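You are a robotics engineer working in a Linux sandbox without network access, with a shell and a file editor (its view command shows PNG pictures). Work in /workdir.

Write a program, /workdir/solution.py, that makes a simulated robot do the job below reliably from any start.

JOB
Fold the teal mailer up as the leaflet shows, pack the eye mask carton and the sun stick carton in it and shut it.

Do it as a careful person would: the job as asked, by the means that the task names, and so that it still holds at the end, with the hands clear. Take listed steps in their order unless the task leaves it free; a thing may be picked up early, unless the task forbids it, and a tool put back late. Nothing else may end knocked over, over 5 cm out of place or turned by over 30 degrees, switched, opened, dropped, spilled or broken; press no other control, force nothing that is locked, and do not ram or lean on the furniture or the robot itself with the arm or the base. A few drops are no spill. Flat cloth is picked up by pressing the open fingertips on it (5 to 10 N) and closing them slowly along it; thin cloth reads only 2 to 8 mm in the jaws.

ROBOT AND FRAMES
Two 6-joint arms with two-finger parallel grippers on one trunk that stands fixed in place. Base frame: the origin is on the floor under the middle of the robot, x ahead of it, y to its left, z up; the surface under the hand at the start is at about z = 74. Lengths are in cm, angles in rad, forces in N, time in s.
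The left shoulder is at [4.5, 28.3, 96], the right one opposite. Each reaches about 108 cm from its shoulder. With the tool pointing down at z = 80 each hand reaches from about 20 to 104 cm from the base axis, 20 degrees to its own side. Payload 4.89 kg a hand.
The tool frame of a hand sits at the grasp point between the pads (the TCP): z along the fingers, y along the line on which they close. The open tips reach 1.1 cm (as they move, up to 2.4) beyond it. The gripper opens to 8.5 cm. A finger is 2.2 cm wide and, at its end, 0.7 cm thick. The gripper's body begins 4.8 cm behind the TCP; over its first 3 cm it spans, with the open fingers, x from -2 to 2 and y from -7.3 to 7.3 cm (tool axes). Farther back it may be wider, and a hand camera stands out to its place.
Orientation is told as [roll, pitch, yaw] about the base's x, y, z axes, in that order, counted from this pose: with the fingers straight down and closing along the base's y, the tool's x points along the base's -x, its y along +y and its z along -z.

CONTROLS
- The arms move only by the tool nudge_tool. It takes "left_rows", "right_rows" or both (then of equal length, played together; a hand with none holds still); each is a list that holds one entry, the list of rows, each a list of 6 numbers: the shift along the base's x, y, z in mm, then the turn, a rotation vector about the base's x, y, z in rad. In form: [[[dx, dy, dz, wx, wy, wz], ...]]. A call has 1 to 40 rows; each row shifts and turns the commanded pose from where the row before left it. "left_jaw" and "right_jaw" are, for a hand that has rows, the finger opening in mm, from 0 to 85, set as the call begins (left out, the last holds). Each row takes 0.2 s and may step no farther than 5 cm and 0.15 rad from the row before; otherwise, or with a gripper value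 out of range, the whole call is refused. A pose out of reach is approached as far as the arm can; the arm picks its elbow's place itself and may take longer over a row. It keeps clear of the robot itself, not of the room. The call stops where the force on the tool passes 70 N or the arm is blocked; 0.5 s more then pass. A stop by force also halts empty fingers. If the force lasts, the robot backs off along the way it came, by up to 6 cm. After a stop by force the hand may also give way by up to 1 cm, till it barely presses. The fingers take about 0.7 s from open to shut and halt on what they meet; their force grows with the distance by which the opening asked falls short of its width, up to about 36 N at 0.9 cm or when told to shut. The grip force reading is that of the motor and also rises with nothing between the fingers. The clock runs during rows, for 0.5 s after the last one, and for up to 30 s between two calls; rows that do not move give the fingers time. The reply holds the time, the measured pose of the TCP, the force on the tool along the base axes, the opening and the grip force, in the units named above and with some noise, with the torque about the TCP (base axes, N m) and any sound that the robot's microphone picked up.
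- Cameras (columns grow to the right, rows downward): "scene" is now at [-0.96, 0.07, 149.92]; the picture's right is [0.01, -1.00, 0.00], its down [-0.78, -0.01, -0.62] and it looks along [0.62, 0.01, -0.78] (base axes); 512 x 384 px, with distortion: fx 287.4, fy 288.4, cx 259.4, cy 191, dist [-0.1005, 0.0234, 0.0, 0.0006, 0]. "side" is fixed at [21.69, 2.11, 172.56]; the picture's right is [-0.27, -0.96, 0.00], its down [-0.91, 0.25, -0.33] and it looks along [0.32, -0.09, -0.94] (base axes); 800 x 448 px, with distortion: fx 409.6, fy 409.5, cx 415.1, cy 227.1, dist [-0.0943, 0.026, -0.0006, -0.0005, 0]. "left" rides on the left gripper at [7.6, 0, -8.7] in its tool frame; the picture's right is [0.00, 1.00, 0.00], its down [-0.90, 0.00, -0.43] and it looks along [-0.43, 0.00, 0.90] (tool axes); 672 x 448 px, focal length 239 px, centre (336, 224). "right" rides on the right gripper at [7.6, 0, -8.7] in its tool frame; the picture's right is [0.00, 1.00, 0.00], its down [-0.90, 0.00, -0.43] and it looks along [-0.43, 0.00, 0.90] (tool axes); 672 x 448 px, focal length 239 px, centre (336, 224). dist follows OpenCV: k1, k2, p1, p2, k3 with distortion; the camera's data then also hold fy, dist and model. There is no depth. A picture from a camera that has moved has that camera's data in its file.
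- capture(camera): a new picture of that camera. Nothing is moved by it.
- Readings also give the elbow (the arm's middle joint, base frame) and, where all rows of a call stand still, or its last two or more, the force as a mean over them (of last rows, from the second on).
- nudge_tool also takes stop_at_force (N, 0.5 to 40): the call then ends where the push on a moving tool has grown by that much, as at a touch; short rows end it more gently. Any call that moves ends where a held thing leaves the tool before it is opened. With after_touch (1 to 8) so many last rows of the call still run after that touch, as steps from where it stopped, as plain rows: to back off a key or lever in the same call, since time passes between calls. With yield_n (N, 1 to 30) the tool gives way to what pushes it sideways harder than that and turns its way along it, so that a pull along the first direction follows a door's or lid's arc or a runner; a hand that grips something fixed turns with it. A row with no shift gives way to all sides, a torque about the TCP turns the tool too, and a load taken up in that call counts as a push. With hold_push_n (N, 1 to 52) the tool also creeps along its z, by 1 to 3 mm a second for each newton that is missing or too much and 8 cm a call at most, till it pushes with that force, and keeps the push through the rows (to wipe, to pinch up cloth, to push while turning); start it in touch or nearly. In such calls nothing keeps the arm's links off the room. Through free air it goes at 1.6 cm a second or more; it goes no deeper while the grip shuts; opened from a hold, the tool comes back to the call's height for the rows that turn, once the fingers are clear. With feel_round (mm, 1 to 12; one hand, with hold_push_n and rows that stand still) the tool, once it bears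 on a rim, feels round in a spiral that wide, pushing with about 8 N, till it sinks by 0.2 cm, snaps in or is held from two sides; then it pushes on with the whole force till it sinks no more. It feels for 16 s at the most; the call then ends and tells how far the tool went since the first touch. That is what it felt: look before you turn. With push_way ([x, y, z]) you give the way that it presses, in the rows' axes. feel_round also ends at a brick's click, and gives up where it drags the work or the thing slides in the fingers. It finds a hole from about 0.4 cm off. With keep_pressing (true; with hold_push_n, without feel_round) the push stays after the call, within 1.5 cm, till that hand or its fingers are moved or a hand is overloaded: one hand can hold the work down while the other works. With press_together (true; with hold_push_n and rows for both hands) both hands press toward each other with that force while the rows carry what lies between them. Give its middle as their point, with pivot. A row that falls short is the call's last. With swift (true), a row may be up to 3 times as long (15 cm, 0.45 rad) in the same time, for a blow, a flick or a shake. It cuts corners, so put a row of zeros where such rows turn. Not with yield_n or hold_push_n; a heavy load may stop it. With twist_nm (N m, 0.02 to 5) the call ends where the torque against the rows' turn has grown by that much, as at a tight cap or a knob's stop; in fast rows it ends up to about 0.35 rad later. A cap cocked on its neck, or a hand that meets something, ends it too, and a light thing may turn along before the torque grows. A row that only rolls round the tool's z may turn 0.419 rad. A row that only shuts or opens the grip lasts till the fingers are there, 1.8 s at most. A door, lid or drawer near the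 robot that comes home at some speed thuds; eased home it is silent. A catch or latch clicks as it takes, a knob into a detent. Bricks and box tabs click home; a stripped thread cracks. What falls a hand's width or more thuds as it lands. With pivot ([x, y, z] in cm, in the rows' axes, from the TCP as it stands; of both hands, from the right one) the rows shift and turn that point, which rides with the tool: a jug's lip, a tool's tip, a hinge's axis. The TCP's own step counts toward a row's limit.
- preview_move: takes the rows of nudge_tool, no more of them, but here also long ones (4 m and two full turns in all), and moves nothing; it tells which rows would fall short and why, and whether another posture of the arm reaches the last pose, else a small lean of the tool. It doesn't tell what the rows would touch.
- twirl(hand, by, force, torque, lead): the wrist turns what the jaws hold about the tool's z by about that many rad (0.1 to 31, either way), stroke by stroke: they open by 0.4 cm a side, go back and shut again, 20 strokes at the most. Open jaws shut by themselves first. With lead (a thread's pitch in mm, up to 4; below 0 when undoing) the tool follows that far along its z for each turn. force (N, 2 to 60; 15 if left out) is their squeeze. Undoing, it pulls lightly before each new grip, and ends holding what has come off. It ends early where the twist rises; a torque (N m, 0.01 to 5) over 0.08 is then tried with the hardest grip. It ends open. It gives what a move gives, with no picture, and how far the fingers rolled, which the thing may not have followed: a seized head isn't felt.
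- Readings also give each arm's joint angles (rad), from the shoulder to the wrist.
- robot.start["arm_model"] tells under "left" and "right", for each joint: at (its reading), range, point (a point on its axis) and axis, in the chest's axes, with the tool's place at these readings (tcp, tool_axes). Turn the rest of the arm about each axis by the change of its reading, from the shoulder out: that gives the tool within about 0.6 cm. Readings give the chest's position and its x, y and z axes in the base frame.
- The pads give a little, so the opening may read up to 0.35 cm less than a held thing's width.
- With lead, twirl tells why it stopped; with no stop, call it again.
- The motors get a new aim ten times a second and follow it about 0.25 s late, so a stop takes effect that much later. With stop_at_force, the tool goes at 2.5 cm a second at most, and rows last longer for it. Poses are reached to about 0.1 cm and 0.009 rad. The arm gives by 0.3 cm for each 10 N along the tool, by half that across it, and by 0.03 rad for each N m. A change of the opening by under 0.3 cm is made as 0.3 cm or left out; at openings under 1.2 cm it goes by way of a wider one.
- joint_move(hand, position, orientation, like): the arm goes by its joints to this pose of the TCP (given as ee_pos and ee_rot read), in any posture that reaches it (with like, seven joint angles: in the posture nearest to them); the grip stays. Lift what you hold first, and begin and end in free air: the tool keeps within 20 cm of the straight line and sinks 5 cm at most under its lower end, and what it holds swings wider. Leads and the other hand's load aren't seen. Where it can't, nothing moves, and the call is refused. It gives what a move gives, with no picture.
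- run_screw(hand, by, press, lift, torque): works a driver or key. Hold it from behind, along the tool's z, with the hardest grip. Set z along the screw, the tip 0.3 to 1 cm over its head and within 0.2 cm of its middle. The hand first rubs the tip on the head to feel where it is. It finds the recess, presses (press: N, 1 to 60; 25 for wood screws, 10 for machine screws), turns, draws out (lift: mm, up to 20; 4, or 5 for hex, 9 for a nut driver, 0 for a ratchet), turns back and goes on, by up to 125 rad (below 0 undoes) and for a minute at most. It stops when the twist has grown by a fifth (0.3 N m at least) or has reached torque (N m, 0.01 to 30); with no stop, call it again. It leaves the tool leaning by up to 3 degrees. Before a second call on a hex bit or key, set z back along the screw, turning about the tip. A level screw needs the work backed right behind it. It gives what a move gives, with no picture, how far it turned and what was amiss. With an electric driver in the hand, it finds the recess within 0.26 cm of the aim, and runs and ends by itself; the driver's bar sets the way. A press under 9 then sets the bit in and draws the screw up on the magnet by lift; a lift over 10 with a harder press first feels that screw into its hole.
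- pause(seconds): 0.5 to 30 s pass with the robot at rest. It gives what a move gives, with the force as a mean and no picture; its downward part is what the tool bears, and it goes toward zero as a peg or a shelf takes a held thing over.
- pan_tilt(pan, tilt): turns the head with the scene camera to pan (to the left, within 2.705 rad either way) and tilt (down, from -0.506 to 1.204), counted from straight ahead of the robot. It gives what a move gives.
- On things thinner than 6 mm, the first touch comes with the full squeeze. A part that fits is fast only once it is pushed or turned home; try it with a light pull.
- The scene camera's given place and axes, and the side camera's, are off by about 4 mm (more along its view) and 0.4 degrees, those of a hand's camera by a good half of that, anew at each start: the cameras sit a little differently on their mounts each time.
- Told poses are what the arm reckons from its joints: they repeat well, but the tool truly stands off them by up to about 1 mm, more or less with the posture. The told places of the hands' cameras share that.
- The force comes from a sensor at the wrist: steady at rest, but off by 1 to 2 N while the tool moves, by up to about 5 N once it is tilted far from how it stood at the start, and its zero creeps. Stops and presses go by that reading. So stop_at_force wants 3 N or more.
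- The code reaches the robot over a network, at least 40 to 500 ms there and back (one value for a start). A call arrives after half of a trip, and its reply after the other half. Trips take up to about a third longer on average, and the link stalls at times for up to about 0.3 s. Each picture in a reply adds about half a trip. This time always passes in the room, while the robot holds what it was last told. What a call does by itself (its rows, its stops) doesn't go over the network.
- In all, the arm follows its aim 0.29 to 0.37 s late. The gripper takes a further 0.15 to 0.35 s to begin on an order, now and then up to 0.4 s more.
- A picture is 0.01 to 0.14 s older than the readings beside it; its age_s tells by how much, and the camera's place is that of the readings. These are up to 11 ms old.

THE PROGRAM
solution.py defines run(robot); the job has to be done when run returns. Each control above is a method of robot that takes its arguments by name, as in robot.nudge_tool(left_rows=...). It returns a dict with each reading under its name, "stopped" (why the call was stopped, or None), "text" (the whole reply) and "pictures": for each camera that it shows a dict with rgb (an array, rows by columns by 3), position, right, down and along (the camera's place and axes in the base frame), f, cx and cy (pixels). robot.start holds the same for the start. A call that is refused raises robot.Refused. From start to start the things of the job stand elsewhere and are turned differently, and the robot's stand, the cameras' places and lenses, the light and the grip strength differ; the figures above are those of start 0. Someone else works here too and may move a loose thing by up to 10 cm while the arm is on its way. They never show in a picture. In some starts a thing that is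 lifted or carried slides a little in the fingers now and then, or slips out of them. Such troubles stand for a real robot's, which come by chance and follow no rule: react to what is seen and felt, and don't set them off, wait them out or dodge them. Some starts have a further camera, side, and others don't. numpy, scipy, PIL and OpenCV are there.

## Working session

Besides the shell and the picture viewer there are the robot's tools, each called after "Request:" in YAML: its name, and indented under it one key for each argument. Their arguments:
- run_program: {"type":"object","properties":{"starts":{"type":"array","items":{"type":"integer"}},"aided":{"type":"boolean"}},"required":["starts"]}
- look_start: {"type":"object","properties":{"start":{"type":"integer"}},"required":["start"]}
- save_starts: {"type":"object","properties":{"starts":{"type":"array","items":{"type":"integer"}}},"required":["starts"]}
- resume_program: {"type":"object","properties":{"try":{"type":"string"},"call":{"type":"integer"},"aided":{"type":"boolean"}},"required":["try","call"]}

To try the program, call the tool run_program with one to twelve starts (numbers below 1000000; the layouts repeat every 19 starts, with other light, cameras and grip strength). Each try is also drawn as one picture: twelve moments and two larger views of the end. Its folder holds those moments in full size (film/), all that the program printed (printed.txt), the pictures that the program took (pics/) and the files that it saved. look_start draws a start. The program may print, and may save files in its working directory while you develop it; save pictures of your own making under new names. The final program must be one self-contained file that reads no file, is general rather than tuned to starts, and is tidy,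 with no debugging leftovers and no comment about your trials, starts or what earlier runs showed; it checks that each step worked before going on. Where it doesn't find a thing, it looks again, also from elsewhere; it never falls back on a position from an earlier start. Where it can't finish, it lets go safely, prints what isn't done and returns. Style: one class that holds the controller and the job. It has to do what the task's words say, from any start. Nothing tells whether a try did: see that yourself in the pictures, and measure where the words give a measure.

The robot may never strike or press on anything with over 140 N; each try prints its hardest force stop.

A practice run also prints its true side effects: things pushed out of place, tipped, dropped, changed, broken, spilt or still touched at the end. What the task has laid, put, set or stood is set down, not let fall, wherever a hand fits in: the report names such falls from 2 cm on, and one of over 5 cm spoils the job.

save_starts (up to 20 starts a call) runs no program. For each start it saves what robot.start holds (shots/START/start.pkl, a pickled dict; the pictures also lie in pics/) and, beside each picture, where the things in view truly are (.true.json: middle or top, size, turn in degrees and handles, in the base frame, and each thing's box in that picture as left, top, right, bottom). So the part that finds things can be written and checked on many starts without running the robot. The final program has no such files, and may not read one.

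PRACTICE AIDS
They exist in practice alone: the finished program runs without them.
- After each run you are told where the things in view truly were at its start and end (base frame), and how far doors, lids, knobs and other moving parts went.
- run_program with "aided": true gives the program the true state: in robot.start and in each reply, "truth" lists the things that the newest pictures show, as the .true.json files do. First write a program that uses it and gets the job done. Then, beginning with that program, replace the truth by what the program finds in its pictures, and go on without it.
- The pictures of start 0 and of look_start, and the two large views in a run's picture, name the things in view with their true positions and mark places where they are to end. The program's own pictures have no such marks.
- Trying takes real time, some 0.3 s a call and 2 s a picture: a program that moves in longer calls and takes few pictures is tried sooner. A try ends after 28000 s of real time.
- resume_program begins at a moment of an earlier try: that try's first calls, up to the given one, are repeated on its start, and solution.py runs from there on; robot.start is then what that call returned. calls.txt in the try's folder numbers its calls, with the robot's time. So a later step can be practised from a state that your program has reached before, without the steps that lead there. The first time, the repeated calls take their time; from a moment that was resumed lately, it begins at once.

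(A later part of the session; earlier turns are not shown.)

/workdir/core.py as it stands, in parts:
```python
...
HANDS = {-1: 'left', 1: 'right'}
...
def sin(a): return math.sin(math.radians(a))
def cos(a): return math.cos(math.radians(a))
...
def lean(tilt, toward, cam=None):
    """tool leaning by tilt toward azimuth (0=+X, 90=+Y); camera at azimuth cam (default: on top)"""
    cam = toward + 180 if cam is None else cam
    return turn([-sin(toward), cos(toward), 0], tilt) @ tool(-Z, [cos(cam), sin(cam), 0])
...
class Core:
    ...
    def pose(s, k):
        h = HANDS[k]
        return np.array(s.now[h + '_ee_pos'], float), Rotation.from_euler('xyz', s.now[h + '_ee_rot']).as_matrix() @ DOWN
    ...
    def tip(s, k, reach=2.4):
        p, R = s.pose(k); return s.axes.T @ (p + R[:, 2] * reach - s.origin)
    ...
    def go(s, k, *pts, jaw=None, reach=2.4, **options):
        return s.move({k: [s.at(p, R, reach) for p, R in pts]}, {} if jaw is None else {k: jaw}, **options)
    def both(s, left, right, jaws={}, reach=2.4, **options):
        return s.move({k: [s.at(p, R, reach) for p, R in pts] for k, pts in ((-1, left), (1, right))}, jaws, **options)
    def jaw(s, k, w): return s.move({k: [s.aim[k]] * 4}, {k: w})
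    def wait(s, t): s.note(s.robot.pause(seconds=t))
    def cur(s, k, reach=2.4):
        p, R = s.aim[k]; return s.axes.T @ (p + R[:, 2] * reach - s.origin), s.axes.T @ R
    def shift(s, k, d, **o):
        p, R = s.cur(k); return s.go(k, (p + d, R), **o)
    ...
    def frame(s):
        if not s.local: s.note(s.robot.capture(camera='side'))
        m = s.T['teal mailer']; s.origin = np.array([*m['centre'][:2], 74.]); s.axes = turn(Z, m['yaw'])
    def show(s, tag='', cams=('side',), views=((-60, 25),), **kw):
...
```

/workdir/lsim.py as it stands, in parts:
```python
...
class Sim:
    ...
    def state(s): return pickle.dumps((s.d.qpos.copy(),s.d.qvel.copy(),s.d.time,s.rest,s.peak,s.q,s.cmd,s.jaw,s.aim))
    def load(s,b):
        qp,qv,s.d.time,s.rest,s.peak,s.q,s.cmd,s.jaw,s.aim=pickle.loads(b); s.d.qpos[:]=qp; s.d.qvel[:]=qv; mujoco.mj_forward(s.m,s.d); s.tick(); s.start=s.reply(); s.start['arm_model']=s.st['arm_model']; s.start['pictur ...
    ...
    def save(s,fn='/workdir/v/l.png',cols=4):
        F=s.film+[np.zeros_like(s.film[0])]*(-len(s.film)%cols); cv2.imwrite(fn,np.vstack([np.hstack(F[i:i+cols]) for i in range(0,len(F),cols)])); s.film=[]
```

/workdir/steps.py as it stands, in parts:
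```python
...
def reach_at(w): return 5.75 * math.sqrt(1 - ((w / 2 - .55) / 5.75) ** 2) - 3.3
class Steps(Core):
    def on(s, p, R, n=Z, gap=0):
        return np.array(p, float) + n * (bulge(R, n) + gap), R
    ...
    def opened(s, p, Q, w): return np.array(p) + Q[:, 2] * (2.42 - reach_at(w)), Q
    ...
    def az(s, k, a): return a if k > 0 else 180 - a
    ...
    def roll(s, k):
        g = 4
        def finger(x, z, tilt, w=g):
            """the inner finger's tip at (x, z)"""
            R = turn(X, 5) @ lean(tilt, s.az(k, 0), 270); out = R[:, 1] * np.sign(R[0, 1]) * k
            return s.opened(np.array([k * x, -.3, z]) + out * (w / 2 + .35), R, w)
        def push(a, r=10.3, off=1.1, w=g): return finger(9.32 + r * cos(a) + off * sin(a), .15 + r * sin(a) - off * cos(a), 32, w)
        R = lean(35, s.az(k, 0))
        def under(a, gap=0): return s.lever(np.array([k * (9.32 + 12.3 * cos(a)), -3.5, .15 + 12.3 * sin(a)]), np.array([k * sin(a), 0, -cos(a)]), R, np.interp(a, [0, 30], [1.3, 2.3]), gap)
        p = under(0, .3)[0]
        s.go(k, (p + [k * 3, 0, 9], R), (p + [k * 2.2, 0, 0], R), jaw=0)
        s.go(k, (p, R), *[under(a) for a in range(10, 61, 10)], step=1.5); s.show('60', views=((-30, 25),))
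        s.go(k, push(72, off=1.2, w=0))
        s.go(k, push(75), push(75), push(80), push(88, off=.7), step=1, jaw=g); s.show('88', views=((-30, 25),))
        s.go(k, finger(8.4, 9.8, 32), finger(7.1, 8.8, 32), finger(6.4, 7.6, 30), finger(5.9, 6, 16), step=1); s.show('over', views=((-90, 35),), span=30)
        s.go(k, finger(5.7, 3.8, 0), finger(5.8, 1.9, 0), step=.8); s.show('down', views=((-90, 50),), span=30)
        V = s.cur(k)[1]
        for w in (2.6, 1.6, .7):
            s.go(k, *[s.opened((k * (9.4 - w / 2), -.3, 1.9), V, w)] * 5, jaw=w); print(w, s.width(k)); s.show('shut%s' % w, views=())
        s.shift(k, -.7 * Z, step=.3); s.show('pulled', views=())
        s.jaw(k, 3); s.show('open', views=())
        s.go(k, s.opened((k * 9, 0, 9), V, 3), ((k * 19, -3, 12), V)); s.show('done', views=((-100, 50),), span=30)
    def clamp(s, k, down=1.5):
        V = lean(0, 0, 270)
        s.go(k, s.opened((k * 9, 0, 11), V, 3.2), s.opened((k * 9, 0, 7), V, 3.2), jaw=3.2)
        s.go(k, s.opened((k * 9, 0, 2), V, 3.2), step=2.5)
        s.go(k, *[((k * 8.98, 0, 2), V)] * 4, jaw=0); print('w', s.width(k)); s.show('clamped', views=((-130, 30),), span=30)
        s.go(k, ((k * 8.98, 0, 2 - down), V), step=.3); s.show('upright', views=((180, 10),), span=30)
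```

```bash
cd /workdir
tail -22 runs/022_start14/calls.txt | tr '\n' ';'
python - <<'E'
s=open('/workdir/steps.py').read()
s=s.replace("""        s.jaw(k, 3); s.show('open', views=())
        s.go(k, s.opened((k * 9, 0, 9), V, 3), ((k * 19, -3, 12), V)); s.show('done', views=((-100, 50),), span=30)
""","""        s.shift(k, .4 * Z)
    def let_go(s, k):
        p, V = s.cur(k); s.jaw(k, 3)
        s.go(k, (np.r_[p[:2], 8], V), ((k * 19, -3, 13), V))
""")
s=s.replace("""        V = lean(0, 0, 270)
        s.go(k, s.opened((k * 9, 0, 11), V, 3.2), s.opened((k * 9, 0, 7), V, 3.2), jaw=3.2)
        s.go(k, s.opened((k * 9, 0, 2), V, 3.2), step=2.5)
        s.go(k, *[((k * 8.98, 0, 2), V)] * 4, jaw=0)""","""        V = lean(5, 270, 270)
        s.go(k, s.opened((k * 9, -.7, 11), V, 3.2), s.opened((k * 9, -.4, 7), V, 3.2), jaw=3.2)
        s.go(k, s.opened((k * 9, .05, 2), V, 3.2), step=2.5)
        s.go(k, *[((k * 8.98, .05, 2), V)] * 4, jaw=0)""").replace("((k * 8.98, 0, 2 - down), V)","((k * 8.98, .05, 2 - down), V)")
s+='''    def slide(s, dy):
        P = {k: s.cur(k) for k in HANDS}
        s.both(*[[(p + .3 * Z, R), (p + [0, dy, .3], R), (p + [0, dy, 0], R)] for p, R in P.values()], step=1.5); s.origin = s.origin + s.axes @ Y * dy
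    def lid_at(s, a, x, r, R, gap=0):
        """fingertip on the inner face of the lid"""
        n = np.array([0, -cos(a), -sin(a)])
        return s.on(np.array([x, 4.9 - r * sin(a), 6.07 + r * cos(a)]), R, n, .15 + gap)
    def lid_back(s, k, angles):
        R = lean(45, s.az(k, -50))
        s.go(k, s.lid_at(0, k * 8, 9, R, 6), s.lid_at(0, k * 3, 7, R, 1), jaw=0)
        for a in angles: s.go(k, s.lid_at(a, k * 3, 7, R), step=1.5); s.show('lid%d' % a, views=())
        s.go(k, s.lid_at(-20, k * 3, 7, R), s.lid_at(0, k * 6, 9, R, 3)); s.show('back', views=((-160, 15),))
'''
open('/workdir/steps.py','w').write(s)
E
cat > t3.py <<'E'
from lsim import *; from steps import *
r=Sim(0,pose=(38+1.5,-2,-90),cartons=[(55,42,0),(55,-45,0)]); r.load(open('v/s_ears.pkl','rb').read()); b=Steps(r); b.aim=dict(zip((-1,1),(r.cmd['left'],r.cmd['right']))); b.frame()
b.shift(1,[8,0,6]); b.shift(-1,[-3,-1,10]); b.clamp(-1); b.roll(1); r.film=[]; b.let_go(-1); b.roll(-1); b.slide(6); b.show('slid')
open('v/s_box.pkl','wb').write(r.state())
b.let_go(-1); b.lid_back(-1,(-15,-30,-50,-70,-90))
r.save(cols=4)
E
python t3.py | cut -c1-200 | tail -18
```

```text
97 210.6 s nudge_tool;98 212.7 s nudge_tool;99 212.9 s capture;100 215.8 s nudge_tool;101 216.0 s capture;102 218.2 s nudge_tool;103 218.5 s capture;104 220.6 s nudge_tool;105 220.8 s capture;106 222.8 s nudge_tool;107 223.1 s capture;108 225.1 s nudge_tool;109 225.3 s capture;110 227.0 s nudge_tool;111 227.2 s capture;112 230.1 s nudge_tool;113 230.3 s capture;114 232.4 s nudge_tool;115 232.6 s capture;116 233.0 s capture;117 233.4 s capture;118 233.7 s capture;## 60 t156 (39.2 -2.0 74.4) -90.6/1 RFe=90 LFe=85 F=87 RBe=90 LBe=85 B=87 Ri=96 Rt=84 Ro=90 Li=5 Lt=6 Lo=53 | LFe~l.apad:6.6 LFe~l.bpad:4.8 LBe~l.apad:8.6 LBe~l.bpad:6.3 Ro~r.bpad:6.7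 Ri~r.apad:6.6 l.
## 88 t161 (39.3 -2.0 74.3) -90.7/1 RFe=90 LFe=88 F=86 RBe=90 LBe=88 B=87 Ri=98 Rt=82 Ro=90 Li=5 Lt=6 Lo=81 | Ro~r.bpad:7.2 Ri~r.apad:4.3 Li~l.apad:0.3 Li~l.bpad:1.1 Li~l.bknuck:0.9 | 
## over t163 (39.3 -2.1 74.2) -90.6/0 RFe=89 LFe=90 F=86 RBe=89 LBe=90 B=86 Ri=98 Rt=82 Ro=90 Li=11 Lt=87 Lo=90 | Ro~r.bpad:5.8 Ri~r.apad:4.4 Li~l.bknuck:0.9 Li~l.bpad:3.7 | 
## down t165 (39.4 -1.9 74.2) -90.8/0 RFe=89 LFe=89 F=87 RBe=89 LBe=89 B=87 Ri=99 Rt=81 Ro=90 Li=58 Lt=92 Lo=89 | Ro~r.bpad:5.9 Ri~r.apad:5.3 Li~l.bpad:4.4 | 
2.6 2.64
## shut2.6 t166 (39.4 -2.0 74.2) -90.7/0 RFe=89 LFe=89 F=87 RBe=89 LBe=89 B=87 Ri=99 Rt=81 Ro=90 Li=68 Lt=92 Lo=89 | Ro~r.bpad:5.6 Ri~r.apad:4.4 Li~l.bpad:2.0 Lo~l.apad:3.0 | 
1.6 1.71
## shut1.6 t168 (39.4 -2.0 74.2) -90.8/0 RFe=89 LFe=89 F=87 RBe=89 LBe=89 B=87 Ri=100 Rt=81 Ro=90 Li=91 Lt=79 Lo=90 | Ro~r.bpad:5.3 Ri~r.apad:4.2 Lo~l.apad:5.7 Li~l.bpad:10.4 | 
0.7 0.94
## shut0.7 t169 (39.3 -2.0 74.2) -90.7/0 RFe=89 LFe=89 F=87 RBe=89 LBe=89 B=87 Ri=99 Rt=81 Ro=90 Li=100 Lt=81 Lo=90 | Ro~r.bpad:5.5 Ri~r.apad:4.7 Lo~l.apad:6.4 Li~l.bpad:10.1 | 
## pulled t170 (39.4 -2.0 74.2) -90.7/0 RFe=89 LFe=89 F=87 RBe=89 LBe=89 B=87 Ri=99 Rt=81 Ro=90 Li=93 Lt=88 Lo=90 | Ro~r.bpad:5.4 Ri~r.apad:4.6 Lo~l.apad:5.2 Li~l.bpad:4.8 | 
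## slid t173 (45.3 -2.0 74.2) -90.7/0 RFe=89 LFe=89 F=87 RBe=89 LBe=89 B=87 Ri=99 Rt=81 Ro=90 Li=97 Lt=83 Lo=90 | Ro~r.bpad:5.3 Ri~r.apad:4.5 Lo~l.apad:5.5 Li~l.bpad:5.3 | 
## lid-15 t182 (45.4 -2.1 74.2) -90.9/1 RFe=89 LFe=89 F=86 lid=-3 RBe=89 LBe=89 B=85 Ri=98 Rt=82 Ro=90 Li=96 Lt=83 Lo=90 | Ro~r.bpad:6.8 Ri~r.apad:5.9 Li~l.bpad:0.7 l.bpad~lid:0.9 | !left joint5 0.09
## lid-30 t183 (45.4 -2.1 74.3) -91.1/1 RFe=89 LFe=89 F=86 lid=-16 RBe=89 LBe=89 B=85 Ri=98 Rt=82 Ro=90 Li=96 Lt=83 Lo=90 | l.bpad~lid:2.1 Ro~r.bpad:7.7 Ri~r.apad:8.6 | 
## lid-50 t184 (45.4 -2.1 74.3) -91.3/2 RFe=89 LFe=89 F=86 lid=-34 RBe=89 LBe=89 B=85 Ri=99 Rt=81 Ro=90 Li=96 Lt=83 Lo=90 | l.bpad~lid:2.9 Ro~r.bpad:8.5 Ri~r.apad:8.6 | 
## lid-70 t184 (45.4 -2.1 74.3) -91.2/2 RFe=89 LFe=89 F=86 lid=-57 RBe=90 LBe=90 B=85 Ri=99 Rt=81 Ro=90 Li=97 Lt=83 Lo=90 | l.bpad~lid:2.9 Ro~r.bpad:8.6 Ri~r.apad:8.6 | 
## lid-90 t185 (45.4 -2.1 74.3) -91.1/2 RFe=89 LFe=89 F=86 lid=-81 RBe=90 LBe=90 B=85 Ri=99 Rt=81 Ro=90 Li=97 Lt=82 Lo=90 | l.bpad~lid:2.9 Ro~r.bpad:8.3 Ri~r.apad:9.1 l.apad~lid:0.7 | 
## back t187 (45.3 -2.1 74.2) -90.7/1 RFe=89 LFe=89 F=86 lid=-72 RBe=89 LBe=90 B=85 Ri=100 Rt=80 Ro=90 Li=97 Lt=82 Lo=90 | l.bpad~lid:1.7 Ro~r.bpad:6.3 Ri~r.apad:4.6 | !left joint5 0.12
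```

```bash
cd /workdir; sed -i 's/R = lean(45, s.az(k, -50))/R = lean(40, s.az(k, -90), s.az(k, 180))/' steps.py; python t3.py | cut -c1-250 | tail -6
cat > solution.py <<'E'
import sys; sys.path.insert(0,'/workdir')
from steps import *
def run(robot):
  try:
    b=Steps(robot); b.frame()
    b.shift(1,.4*Z); b.let_go(-1); b.wait(.5); b.aim[-1]=b.pose(-1); b.aim[1]=(b.aim[1][0]-.65*Z,b.aim[1][1])
    b.roll(-1); b.slide(6); b.show('slid'); b.let_go(-1); b.frame()
    b.lid_back(-1,(-20,-35,-50,-70,-90))
    b.show('end',cams=('side','right','left'))
  except SystemExit: b.show('abort')
E
```

```text
## lid-15 t180 (46.1 -2.3 74.3) -91.1/1 RFe=89 LFe=89 F=86 RBe=89 LBe=89 B=86 Ri=97 Rt=83 Ro=89 Li=96 Lt=83 Lo=90 | Ro~r.bpad:6.2 Ri~r.apad:5.5 Li~l.bpad:0.7 l.cam~r.neck:17.5 | 
## lid-30 t181 (46.0 -2.4 74.5) -92.0/2 RFe=89 LFe=89 F=86 lid=-8 RBe=89 LBe=89 B=85 Ri=98 Rt=83 Ro=89 Li=96 Lt=83 Lo=90 | Ro~r.bpad:8.9 Ri~r.apad:11.3 l.cam~r.neck:22.4 l.bpad~lid:2.5 | 
## lid-50 t182 (45.9 -2.4 75.2) -93.1/11 RFe=89 LFe=89 F=86 lid=-15 RBe=89 LBe=90 B=85 Ri=102 Rt=79 Ro=89 Li=97 Lt=82 Lo=90 | l.bpad~lid:3.0 Ro~r.bpad:14.7 Ri~r.apad:17.6 l.cam~r.neck:12.8 base~r.apad:5.4 | 
## lid-70 t183 (45.9 -2.2 75.1) -93.6/11 RFe=89 LFe=89 F=86 lid=-37 RBe=90 LBe=90 B=85 Ri=100 Rt=80 Ro=90 Li=97 Lt=82 Lo=90 | base~r.apad:5.1 l.bpad~lid:3.6 Ro~r.bpad:12.9 Ri~r.apad:16.9 l.cam~r.neck:14.7 l.apad~lid:3.3 | 
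## lid-90 t184 (45.9 -2.2 75.1) -93.5/11 RFe=89 LFe=89 F=86 lid=-66 RBe=90 LBe=90 B=85 Ri=100 Rt=80 Ro=90 Li=98 Lt=82 Lo=90 | base~r.apad:2.4 l.apad~lid:3.7 Ro~r.bpad:11.5 Ri~r.apad:11.8 | 
## back t185 (45.4 -2.1 75.0) -90.6/10 RFe=89 LFe=89 F=86 lid=-56 RBe=89 LBe=90 B=85 Ri=101 Rt=80 Ro=90 Li=98 Lt=82 Lo=90 | base~r.apad:1.1 l.apad~lid:3.0 Ro~r.bpad:11.3 Ri~r.apad:10.8 l.cam~r.neck:49.3 | 
```

Request:
resume_program:
  try: "022_start14"
  call: 111
  aided: true

```text
start 14: the program ran to its end; ended at 286 s after 45 calls; force stops 0; side effects: gift stick on the floor; gift right side is still touched; gift right inner is still touched; picture: runs/023_start14/film.png
truly, at the start (base frame, cm): teal mailer middle [59.4, 0.8, 74.1], turned -94.0 degrees; eye mask carton middle [55.9, 38.1, 74.9], turned 100.0 degrees; teal mailer inside top [59.8, 0.7, 74.3], turned -94.0 degrees; sun stick carton middle [51.2, -26.7, 74.9], turned -87.0 degrees; pink rugby ball middle [77.5, 42.0, 79.6], turned 93.0 degrees; teal mailer right inner wall middle [57.9, -18.0, 74.1], turned to -0.0 degrees (shut 90.0, open 0.0); teal mailer right wall top middle [58.2, -14.8, 74.1], turned to -0.0 degrees (shut 90.0, open 0.0); teal mailer right outer wall middle [58.4, -11.5, 74.1], turned to -0.0 degrees (shut 90.0, open 0.0); teal mailer right back ear middle [66.2, -10.9, 74.1], turned to 0.0 degrees (shut 90.0, open 0.0); teal mailer left inner wall middle [60.8, 19.5, 74.1], turned to -0.0 degrees (shut 90.0, open 0.0); teal mailer right front ear middle [50.8, -9.7, 74.1], turned to -0.0 degrees (shut 90.0, open 0.0); teal mailer right lid wing middle [74.1, -10.7, 74.1], turned to 0.0 degrees (shut 90.0, open 0.0); teal mailer left wall top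 middle [60.5, 16.3, 74.1], turned to -0.0 degrees (shut 90.0, open 0.0); teal mailer left back ear middle [67.9, 11.3, 74.1], turned to 0.0 degrees (shut 90.0, open 0.0); teal mailer left outer wall middle [60.3, 13.0, 74.1], turned to -0.0 degrees (shut 90.0, open 0.0); teal mailer left lid wing middle [75.6, 9.9, 74.1], turned to 0.0 degrees (shut 90.0, open 0.0)
truly, at the end (base frame, cm): teal mailer middle [50.6, 0.2, 74.1], turned -89.0 degrees; eye mask carton middle [55.9, 38.1, 74.9], turned 100.0 degrees; teal mailer inside top [51.0, 0.2, 74.3], turned -89.0 degrees; sun stick carton middle [23.9, -45.5, 0.9], turned 66.0 degrees; teal mailer right inner wall middle [50.8, -8.5, 77.3], turned to 98.5 degrees (shut 90.0, open 0.0); teal mailer right outer wall middle [50.8, -9.1, 77.1], turned to 90.0 degrees (shut 90.0, open 0.0); teal mailer right wall top middle [50.8, -8.8, 80.1], turned to 81.9 degrees (shut 90.0, open 0.0); teal mailer right front ear middle [48.0, -8.9, 77.0], turned to 89.5 degrees (shut 90.0, open 0.0); teal mailer tuck flap middle [56.2, 0.3, 92.1], turned to 1.0 degrees (shut 90.0, open 0.0); teal mailer lid middle [55.9, 0.3, 84.8], turned to -1.3 degrees (shut 90.0, open 0.0); teal mailer right lid wing middle [56.1, -10.1, 84.8], turned to 0.0 degrees (shut 90.0, open 0.0); teal mailer left lid wing middle [55.7, 10.6, 84.8], turned to -0.1 degrees (shut 90.0, open 0.0); teal mailer front wall middle [45.7, 0.1, 77.1], turned to 89.3 degrees (shut 90.0, open 0.0); teal mailer left wall top middle [50.5, 9.2, 80.1], turned to 79.5 degrees (shut 90.0, open 0.0); teal mailer back wall middle [55.6, 0.3, 77.1], turned to 88.5 degrees (shut 90.0, open 0.0); teal mailer left inner wall middle [50.5, 8.8, 77.3], turned to 99.7 degrees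 (shut 90.0, open 0.0)
truly, parts that move: teal mailer right inner wall turns from 90 (shut) to 0 (open) degrees: -0 at the start, -0 to 110.5 on the way, 98.5 at the end; teal mailer right wall top turns from 90 (shut) to 0 (open) degrees: -0 at the start, -0 to 99.2 on the way, 81.9 at the end; teal mailer right outer wall turns from 90 (shut) to 0 (open) degrees: -0 at the start, -0 to 90.3 on the way, 90 at the end; teal mailer right back ear turns from 90 (shut) to 0 (open) degrees: 0 at the start, 0 to 89.8 on the way, 89.5 at the end; teal mailer left inner wall turns from 90 (shut) to 0 (open) degrees: -0 at the start, -0 to 107.5 on the way, 99.7 at the end; teal mailer right front ear turns from 90 (shut) to 0 (open) degrees: -0 at the start, -0 to 89.8 on the way, 89.5 at the end; teal mailer right lid wing turns from 90 (shut) to 0 (open) degrees: 0 at the start, 0 to 0 on the way, 0 at the end; teal mailer left wall top turns from 90 (shut) to 0 (open) degrees: -0 at the start, -0.7 to 99.1 on the way, 79.5 at the end
t257 [44.6, 0.0, 74.2] -89.0 0 Ro=90 Rt=82 Ri=99 Lo=90 Lt=99 Li=57 RFe=90 LFe=90 RBe=90 LBe=90 | F [-2.  0.  0.] [0. 0. 6.]
1.6 1.96
## shut1.6 t260 [44.6, 0.0, 74.2] -89.0 0 Ro=90 Rt=82 Ri=99 Lo=89 Lt=83 Li=84 RFe=90 LFe=89 RBe=90 LBe=89 | F [-2.  0.  2.] [ 0. -0.  6.]
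0.7 0.91
## shut0.7 t262 [44.6, 0.0, 74.1] -89.0 0 Ro=90 Rt=82 Ri=98 Lo=90 Lt=73 Li=108 RFe=90 LFe=90 RBe=90 LBe=90 | F [-1. -0.  3.] [-0. -0.  6.]
## pulled t264 [44.6, 0.0, 74.1] -89.0 0 Ro=90 Rt=82 Ri=98 Lo=90 Lt=74 Li=106 RFe=90 LFe=90 RBe=90 LBe=90 | F [-4. -3. 19.] [0. 0. 6.]
## slid t268 [50.6, 0.1, 74.1] -89.0 0 Ro=90 Rt=82 Ri=98 Lo=90 Lt=75 Li=105 RFe=90 LFe=90 RBe=90 LBe=90 | F [-2. -4.  8.] [ 4. -2.  5.]
SHORT left hand out of reach, approached as far as the arm can: row 16 (row 16: the arm would meet the other arm; short by 1.4 cm and 0.0 rad)
SHORT left hand out of reach, approached as far as the arm can: row 1 (row 1: the arm would meet the other arm; short by 1.1 cm and 0.0 rad)
## lid-20 t278 [50.6, 0.2, 74.1] -89.0 0 F=89 B=88 Ro=90 Rt=82 Ri=98 Lt=79 RFe=90 RBe=90 | F [3. 2. 2.] [ 1. -1.  6.]
SHORT left hand out of reach, approached as far as the arm can: row 1 (row 1: the arm would meet the other arm; short by 1.2 cm and 0.0 rad)
## lid-35 t279 [50.6, 0.2, 74.1] -89.0 0 F=89 B=88 Ro=90 Rt=82 Ri=98 Lt=79 RFe=90 RBe=90 | F [2. 2. 2.] [ 1. -2.  6.]
SHORT left hand out of reach, approached as far as the arm can: row 1 (row 1: the arm would meet the other arm; short by 1.4 cm and 0.0 rad)
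## lid-50 t280 [50.6, 0.2, 74.1] -89.0 0 F=89 B=88 Ro=90 Rt=82 Ri=98 Lt=79 RFe=90 RBe=90 | F [2. 2. 2.] [ 0. -1.  6.]
SHORT left hand out of reach, approached as far as the arm can: row 1 (row 1: the arm would meet the other arm; short by 1.4 cm and 0.0 rad)
## lid-70 t282 [50.6, 0.2, 74.1] -89.0 0 F=89 B=88 Ro=90 Rt=82 Ri=98 Lt=79 RFe=90 RBe=90 | F [2. 2. 2.] [ 0. -1.  5.]
SHORT left hand out of reach, approached as far as the arm can: row 1 (row 1: the arm would meet the other arm; short by 1.5 cm and 0.0 rad)
## lid-90 t283 [50.6, 0.2, 74.1] -89.0 0 F=89 B=88 Ro=90 Rt=82 Ri=98 Lt=79 RFe=90 RBe=90 | F [2. 2. 1.] [ 0. -1.  6.]
SHORT left hand out of reach, approached as far as the arm can: row 1 (row 1: the arm would meet the other arm; short by 4.5 cm and 0.0 rad)
## back t285 [50.6, 0.2, 74.1] -89.0 0 F=89 B=88 Ro=90 Rt=82 Ri=98 Lt=80 RFe=90 RBe=90 | F [2. 2. 1.] [ 0. -1.  6.]
## end t285 [50.6, 0.2, 74.1] -89.0 0 F=89 B=88 Ro=90 Rt=82 Ri=98 Lt=80 RFe=90 RBe=90 | F [2. 2. 1.] [ 0. -1.  6.]
```

```bash
cd /workdir; cut -c1-200 runs/023_start14/printed.txt | head -9; grep -n SOUND runs/023_start14/printed.txt; tail -46 runs/023_start14/calls.txt | tr '\n' ';'; ls runs/023_start14/pics | tail -8
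```

```text
## 60 t243 [44.6, 0.0, 74.3] -89.0 1 F=89 B=88 Ro=90 Rt=82 Ri=99 Lo=54 Lt=8 Li=6 RFe=90 LFe=88 RBe=90 | F [ 0.  2. -0.] [ 0. -0.  6.]
## 88 t249 [44.6, 0.0, 74.2] -89.0 0 Ro=90 Rt=82 Ri=99 Lo=83 Lt=5 Li=4 RFe=90 LFe=89 RBe=90 LBe=89 | F [0. 2. 2.] [-0. -0.  6.]
## over t252 [44.6, 0.0, 74.1] -89.0 0 Ro=90 Rt=82 Ri=99 Lo=90 Lt=86 Li=10 RFe=90 LFe=90 RBe=90 LBe=90 | F [0. 0. 3.] [-1. -0.  6.]
## down t254 [44.6, 0.0, 74.1] -89.0 0 Ro=90 Rt=82 Ri=99 Lo=90 Lt=99 Li=48 RFe=90 LFe=90 RBe=90 LBe=90 | F [2. 1. 2.] [-0.  0.  6.]
2.6 2.75
## shut2.6 t257 [44.6, 0.0, 74.2] -89.0 0 Ro=90 Rt=82 Ri=99 Lo=90 Lt=99 Li=57 RFe=90 LFe=90 RBe=90 LBe=90 | F [-2.  0.  0.] [0. 0. 6.]
1.6 1.96
## shut1.6 t260 [44.6, 0.0, 74.2] -89.0 0 Ro=90 Rt=82 Ri=99 Lo=89 Lt=83 Li=84 RFe=90 LFe=89 RBe=90 LBe=89 | F [-2.  0.  2.] [ 0. -0.  6.]
0.7 0.91
111 227.2 s capture;112 227.6 s capture;113 228.8 s nudge_tool;114 231.6 s nudge_tool;115 233.5 s nudge_tool;116 234.7 s pause;117 239.1 s nudge_tool;118 242.8 s nudge_tool;119 243.1 s capture;120 246.7 s nudge_tool;121 248.8 s nudge_tool;122 249.0 s capture;123 251.8 s nudge_tool;124 252.1 s capture;125 254.3 s nudge_tool;126 254.6 s capture;127 256.6 s nudge_tool;128 256.8 s capture;129 259.5 s nudge_tool;130 259.8 s capture;131 261.8 s nudge_tool;132 262.1 s capture;133 263.7 s nudge_tool;134 263.9 s capture;135 265.2 s nudge_tool;136 267.5 s nudge_tool;137 267.7 s capture;138 269.9 s nudge_tool;139 271.8 s nudge_tool;140 272.1 s capture;141 276.4 s nudge_tool;142 277.5 s nudge_tool;143 277.7 s capture;144 278.9 s nudge_tool;145 279.2 s capture;146 280.4 s nudge_tool;147 280.7 s capture;148 281.9 s nudge_tool;149 282.1 s capture;150 283.4 s nudge_tool;151 283.6 s capture;152 284.9 s nudge_tool;153 285.1 s capture;154 285.5 s capture;155 285.9 s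 capture;156 286.3 s capture;189_side.json
189_side.png
190_side.json
190_side.png
191_right.json
191_right.png
192_left.json
192_left.png
```

```bash
cd /workdir; python - <<'E'
s=open('/workdir/steps.py').read()
s=s.replace("R = lean(40, s.az(k, -90), s.az(k, 180))","R = lean(45, s.az(k, -50), s.az(k, -50))")
s+='''    def top(s, k, y=0, tilt=0, push=.55):
        V = lean(tilt, s.az(k, 0), 270) if tilt else lean(5, 270, 270)
        s.go(k, s.on((k * 9, y, 8), V), jaw=0)
        s.go(k, s.on((k * 9, y, 6.2 - push), V), step=.6); s.show('top', views=())
'''
open('/workdir/steps.py','w').write(s)
E
cat > e1.py <<'E'
from steps import *
def exp(b):
    b.let_go(1); b.show('free',views=()); b.top(-1); b.shift(-1,[-8,-2,6]); b.show('up',views=()); b.top(1); b.shift(1,2*Z); b.show('up',views=())
    b.top(1,-3,15,.8)
    b.lid_back(-1,(-25,-40,-60,-80))
    b.shift(1,[10,-3,8]); b.frame()
    for w in (5.2,3):
        V=lean(0,0,180)
        b.go(-1,b.opened((0,0,13),V,w),b.opened((0,0,5),V,w),jaw=w)
        b.go(-1,b.opened((0,0,.4),V,w),step=.3,stop_at_force=7); print(w,b.tip(-1,reach_at(w))); b.show('probe',views=((180,10),)); b.shift(-1,8*Z)
E
cat > t4.py <<'E'
from lsim import *; from e1 import *
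r=Sim(0,pose=(38+1.5,-2,-90),cartons=[(55,42,0),(55,-45,0)]); r.load(open('v/s_box.pkl','rb').read()); b=Steps(r); b.aim=dict(zip((-1,1),(r.cmd['left'],r.cmd['right']))); b.frame()
b.let_go(-1); exp(b)
r.save(cols=4)
E
python t4.py | cut -c1-40,90-330
```

```text
## free t178 (45.3 -2.1 74.2) -90.7/0 RFo=90 Li=96 Lt=83 Lo=90 | Ro~r.bpad:5.2 Ri~r.apad:4.9 Li~l.bpad:0.7 | 
## top t181 (45.3 -2.1 74.2) -90.7/0 RFe=90 Li=89 Lt=90 Lo=90 | Lt~l.apad:3.8 Lt~l.bpad:3.9 | 
## up t182 (45.4 -2.1 74.2) -90.5/0 RFe=90 Li=90 Lt=89 Lo=90 | Lt~l.apad:2.9 Lt~l.bpad:3.2 | 
## top t184 (45.4 -2.1 74.2) -90.5/0 RFe=90 Li=90 Lt=89 Lo=90 | Rt~r.apad:3.7 Rt~r.bpad:3.7 | 
## up t185 (45.4 -2.1 74.2) -90.5/0 RFe=90 Li=90 Lt=89 Lo=90 | Rt~r.apad:1.6 Rt~r.bpad:1.6 | 
## top t188 (45.4 -2.1 74.2) -90.5/0 RFe=90 Li=90 Lt=89 Lo=90 | Rt~r.bpad:7.1 Rt~r.apad:2.6 | 
## lid-25 t191 (45.5 -2.1 74.2) -91.2/0 91 Rt=89 Ro=90 Li=91 Lt=88 Lo=90 | Rt~r.apad:3.1 Rt~r.bpad:6.7 l.apad~lid:2.9 | 
## lid-40 t192 (45.5 -2.1 74.2) -91.3/0 91 Rt=88 Ro=90 Li=92 Lt=87 Lo=90 | l.apad~lid:2.1 Rt~r.apad:3.1 Rt~r.bpad:6.4 | 
## lid-60 t193 (45.5 -2.1 74.2) -91.4/0 92 Rt=87 Ro=90 Li=92 Lt=87 Lo=90 | l.apad~lid:2.9 Rt~r.apad:3.2 Rt~r.bpad:6.4 | 
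## lid-80 t194 (45.5 -2.1 74.2) -91.4/0 92 Rt=87 Ro=90 Li=93 Lt=86 Lo=90 | l.apad~lid:2.8 Rt~r.apad:3.2 Rt~r.bpad:6.4 | 
## back t195 (45.5 -2.1 74.2) -91.4/0 RF Rt=87 Ro=90 Li=93 Lt=86 Lo=90 | l.apad~lid:1.9 Rt~r.apad:3.4 Rt~r.bpad:6.6 | 
STOP force
5.2 [-0.   -0.01  2.31]
## probe t202 (45.5 -2.2 74.2) -91.7/0 R3 Rt=86 Ro=90 Li=93 Lt=86 Lo=90 | Rt~r.apad:1.1 Rt~r.bpad:3.9 B~l.aknuck:2.8 F~l.bknuck:1.3 | 
3 [0.   0.   0.37]
## probe t208 (45.5 -2.2 74.2) -91.7/0 R3 Rt=86 Ro=90 Li=93 Lt=86 Lo=90 |  | 
```

```bash
cd /workdir; sed -i 's/b.let_go(1); b.show/b.let_go(1); b.wait(.5); b.sync(); b.show/' e1.py
cat > solution.py <<'E'
import sys; sys.path.insert(0,'/workdir')
from e1 import *
def run(robot):
  try:
    b=Steps(robot); b.frame(); exp(b)
  except SystemExit: b.show('abort')
E
```

```text
(no output)
```

Request:
resume_program:
  try: "023_start14"
  call: 139
  aided: true

```text
start 14: the program ran to its end; ended at 324 s after 39 calls; force stops 0; side effects: gift stick on the floor; picture: runs/024_start14/film.png
truly, at the start (base frame, cm): teal mailer middle [59.4, 0.8, 74.1], turned -94.0 degrees; eye mask carton middle [55.9, 38.1, 74.9], turned 100.0 degrees; teal mailer inside top [59.8, 0.7, 74.3], turned -94.0 degrees; sun stick carton middle [51.2, -26.7, 74.9], turned -87.0 degrees; pink rugby ball middle [77.5, 42.0, 79.6], turned 93.0 degrees; teal mailer right inner wall middle [57.9, -18.0, 74.1], turned to -0.0 degrees (shut 90.0, open 0.0); teal mailer right wall top middle [58.2, -14.8, 74.1], turned to -0.0 degrees (shut 90.0, open 0.0); teal mailer right outer wall middle [58.4, -11.5, 74.1], turned to -0.0 degrees (shut 90.0, open 0.0); teal mailer right back ear middle [66.2, -10.9, 74.1], turned to 0.0 degrees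 (shut 90.0, open 0.0); teal mailer left inner wall middle [60.8, 19.5, 74.1], turned to -0.0 degrees (shut 90.0, open 0.0); teal mailer right front ear middle [50.8, -9.7, 74.1], turned to -0.0 degrees (shut 90.0, open 0.0); teal mailer right lid wing middle [74.1, -10.7, 74.1], turned to 0.0 degrees (shut 90.0, open 0.0); teal mailer left wall top middle [60.5, 16.3, 74.1], turned to -0.0 degrees (shut 90.0, open 0.0); teal mailer left back ear middle [67.9, 11.3, 74.1], turned to 0.0 degrees (shut 90.0, open 0.0); teal mailer left outer wall middle [60.3, 13.0, 74.1], turned to -0.0 degrees (shut 90.0, open 0.0); teal mailer left lid wing middle [75.6, 9.9, 74.1], turned to 0.0 degrees (shut 90.0, open 0.0)
truly, at the end (base frame, cm): teal mailer middle [50.6, 0.1, 74.1], turned -91.0 degrees; eye mask carton middle [55.9, 38.1, 74.9], turned 100.0 degrees; teal mailer inside top [51.0, 0.1, 74.3], turned -91.0 degrees; sun stick carton middle [23.9, -45.5, 0.9], turned 66.0 degrees; teal mailer lid middle [58.4, 0.0, 83.9], turned to -34.2 degrees (shut 90.0, open 0.0); teal mailer front wall middle [45.7, 0.2, 77.1], turned to 89.3 degrees (shut 90.0, open 0.0); teal mailer back wall middle [55.6, 0.0, 77.1], turned to 88.9 degrees (shut 90.0, open 0.0); teal mailer right wall top middle [50.5, -8.9, 80.1], turned to 81.8 degrees (shut 90.0, open 0.0); teal mailer left wall top middle [50.7, 9.1, 80.1], turned to 87.0 degrees (shut 90.0, open 0.0); teal mailer right inner wall middle [50.5, -8.5, 77.3], turned to 97.4 degrees (shut 90.0, open 0.0); teal mailer left inner wall middle [50.7, 8.7, 77.2], turned to 92.3 degrees (shut 90.0, open 0.0); teal mailer right outer wall middle [50.5, -9.2, 77.1], turned to 89.6 degrees (shut 90.0, open 0.0); teal mailer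 left outer wall middle [50.7, 9.5, 77.1], turned to 89.5 degrees (shut 90.0, open 0.0); teal mailer left front ear middle [47.9, 9.1, 77.0], turned to 89.4 degrees (shut 90.0, open 0.0); teal mailer right back ear middle [53.4, -8.9, 77.0], turned to 89.4 degrees (shut 90.0, open 0.0); teal mailer left back ear middle [53.6, 9.1, 77.0], turned to 89.4 degrees (shut 90.0, open 0.0)
truly, parts that move: teal mailer right inner wall turns from 90 (shut) to 0 (open) degrees: -0 at the start, -0 to 99.2 on the way, 97.4 at the end; teal mailer right wall top turns from 90 (shut) to 0 (open) degrees: -0 at the start, -0 to 81.9 on the way, 81.8 at the end; teal mailer right outer wall turns from 90 (shut) to 0 (open) degrees: -0 at the start, -0 to 90.3 on the way, 89.6 at the end; teal mailer right back ear turns from 90 (shut) to 0 (open) degrees: 0 at the start, 0 to 89.8 on the way, 89.4 at the end; teal mailer left inner wall turns from 90 (shut) to 0 (open) degrees: -0 at the start, -0 to 107.5 on the way, 92.3 at the end; teal mailer right front ear turns from 90 (shut) to 0 (open) degrees: -0 at the start, -0 to 89.8 on the way, 89.4 at the end; teal mailer right lid wing turns from 90 (shut) to 0 (open) degrees: 0 at the start, 0 to 0 on the way, 0 at the end; teal mailer left wall top turns from 90 (shut) to 0 (open) degrees: -0 at the start, -0.7 to 99.1 on the way, 87 at the end
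## free t278 [50.6, 0.2, 74.1] -89.0 0 Ro=90 Rt=82 Ri=98 Lo=90 Lt=79 Li=101 RFe=89 LFe=89 RBe=89 LBe=89 | F [1. 0. 0.] [-1. -0.  0.]
SOUND ['heard: click']
## top t283 [50.6, 0.2, 74.1] -89.0 0 F=89 B=89 Rt=82 Lo=90 Lt=87 Li=93 RFe=89 LFe=89 LBe=89 | F [ 1. -2. 11.] [-0.  0.  0.]
## up t284 [50.5, 0.6, 74.1] -89.0 0 Ro=90 Rt=82 Ri=98 Lo=90 Lt=87 Li=92 RFe=89 LFe=89 RBe=89 LBe=89 | F [1. 0. 0.] [-1. -0. -0.]
## top t288 [50.5, 0.6, 74.1] -89.0 0 F=89 B=89 Ro=90 Rt=82 Ri=98 Lo=90 Lt=87 RFe=90 RBe=90 | F [1. 1. 0.] [ 1. -2. 13.]
## up t290 [50.5, 0.6, 74.1] -89.0 0 F=89 B=89 Ro=90 Rt=82 Ri=98 Lo=90 Lt=87 RFe=89 RBe=89 | F [1. 0. 0.] [ 0. -0. -0.]
## top t293 [50.5, 0.6, 74.1] -89.0 0 F=89 Ro=90 Rt=82 Ri=98 Lo=90 Lt=87 RFe=89 LFe=89 RBe=89 | F [ 1.  0. -0.] [ 0. -4. 16.]
## lid-25 t298 [50.7, 0.6, 74.1] -90.0 0 F=89 B=85 lid=-13 Ro=90 Rt=82 Ri=97 Lt=87 RFe=89 RBe=89 | F [3. 1. 2.] [-1. -2. 15.]
## lid-40 t300 [50.8, 0.6, 74.1] -90.0 0 F=89 B=85 lid=-28 Ro=90 Rt=82 Ri=97 Lt=87 RFe=89 RBe=89 | F [3. 1. 3.] [-1. -1. 15.]
## lid-60 t302 [50.8, 0.6, 74.1] -90.0 0 F=89 B=85 lid=-47 Ro=90 Rt=82 Ri=97 Lt=87 RFe=89 RBe=89 LBe=89 | F [4. 1. 5.] [-1. -1. 15.]
## lid-80 t303 [50.8, 0.6, 74.1] -90.0 0 F=89 B=86 lid=-71 Ro=90 Rt=82 Ri=97 Lt=87 RFe=89 RBe=89 LBe=89 | F [3. 2. 5.] [-1. -1. 14.]
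## back t306 [50.8, 0.6, 74.2] -90.0 0 F=89 B=89 lid=-36 Ro=90 Rt=82 Ri=97 Lt=87 Li=92 RFe=89 RBe=89 | F [3. 5. 2.] [-0. -0. 14.]
STOP stopped in row 14 (left hand): the force on the tool changed by as much as was asked; the 
5.2 [-0.04  0.05  1.74]
## probe t315 [50.9, 0.1, 74.4] -91.0 3 F=90 B=89 Ro=90 Rt=82 Ri=97 Lo=90 Lt=87 Li=92 RFe=89 LFe=89 RBe=89 LBe=89 | F [ 0. -1.  1.] [ 0.  0. -0.]
STOP stopped in row 16 (left hand): the force on the tool changed by as much as was asked; the 
3 [-0.02  0.02  0.67]
## probe t322 [50.6, 0.1, 74.2] -91.0 0 F=89 B=88 Ro=90 Rt=82 Ri=97 Lo=90 Lt=87 Li=92 RFe=89 LFe=89 RBe=89 LBe=89 | F [0. 0. 0.] [-0.  0.  0.]
```

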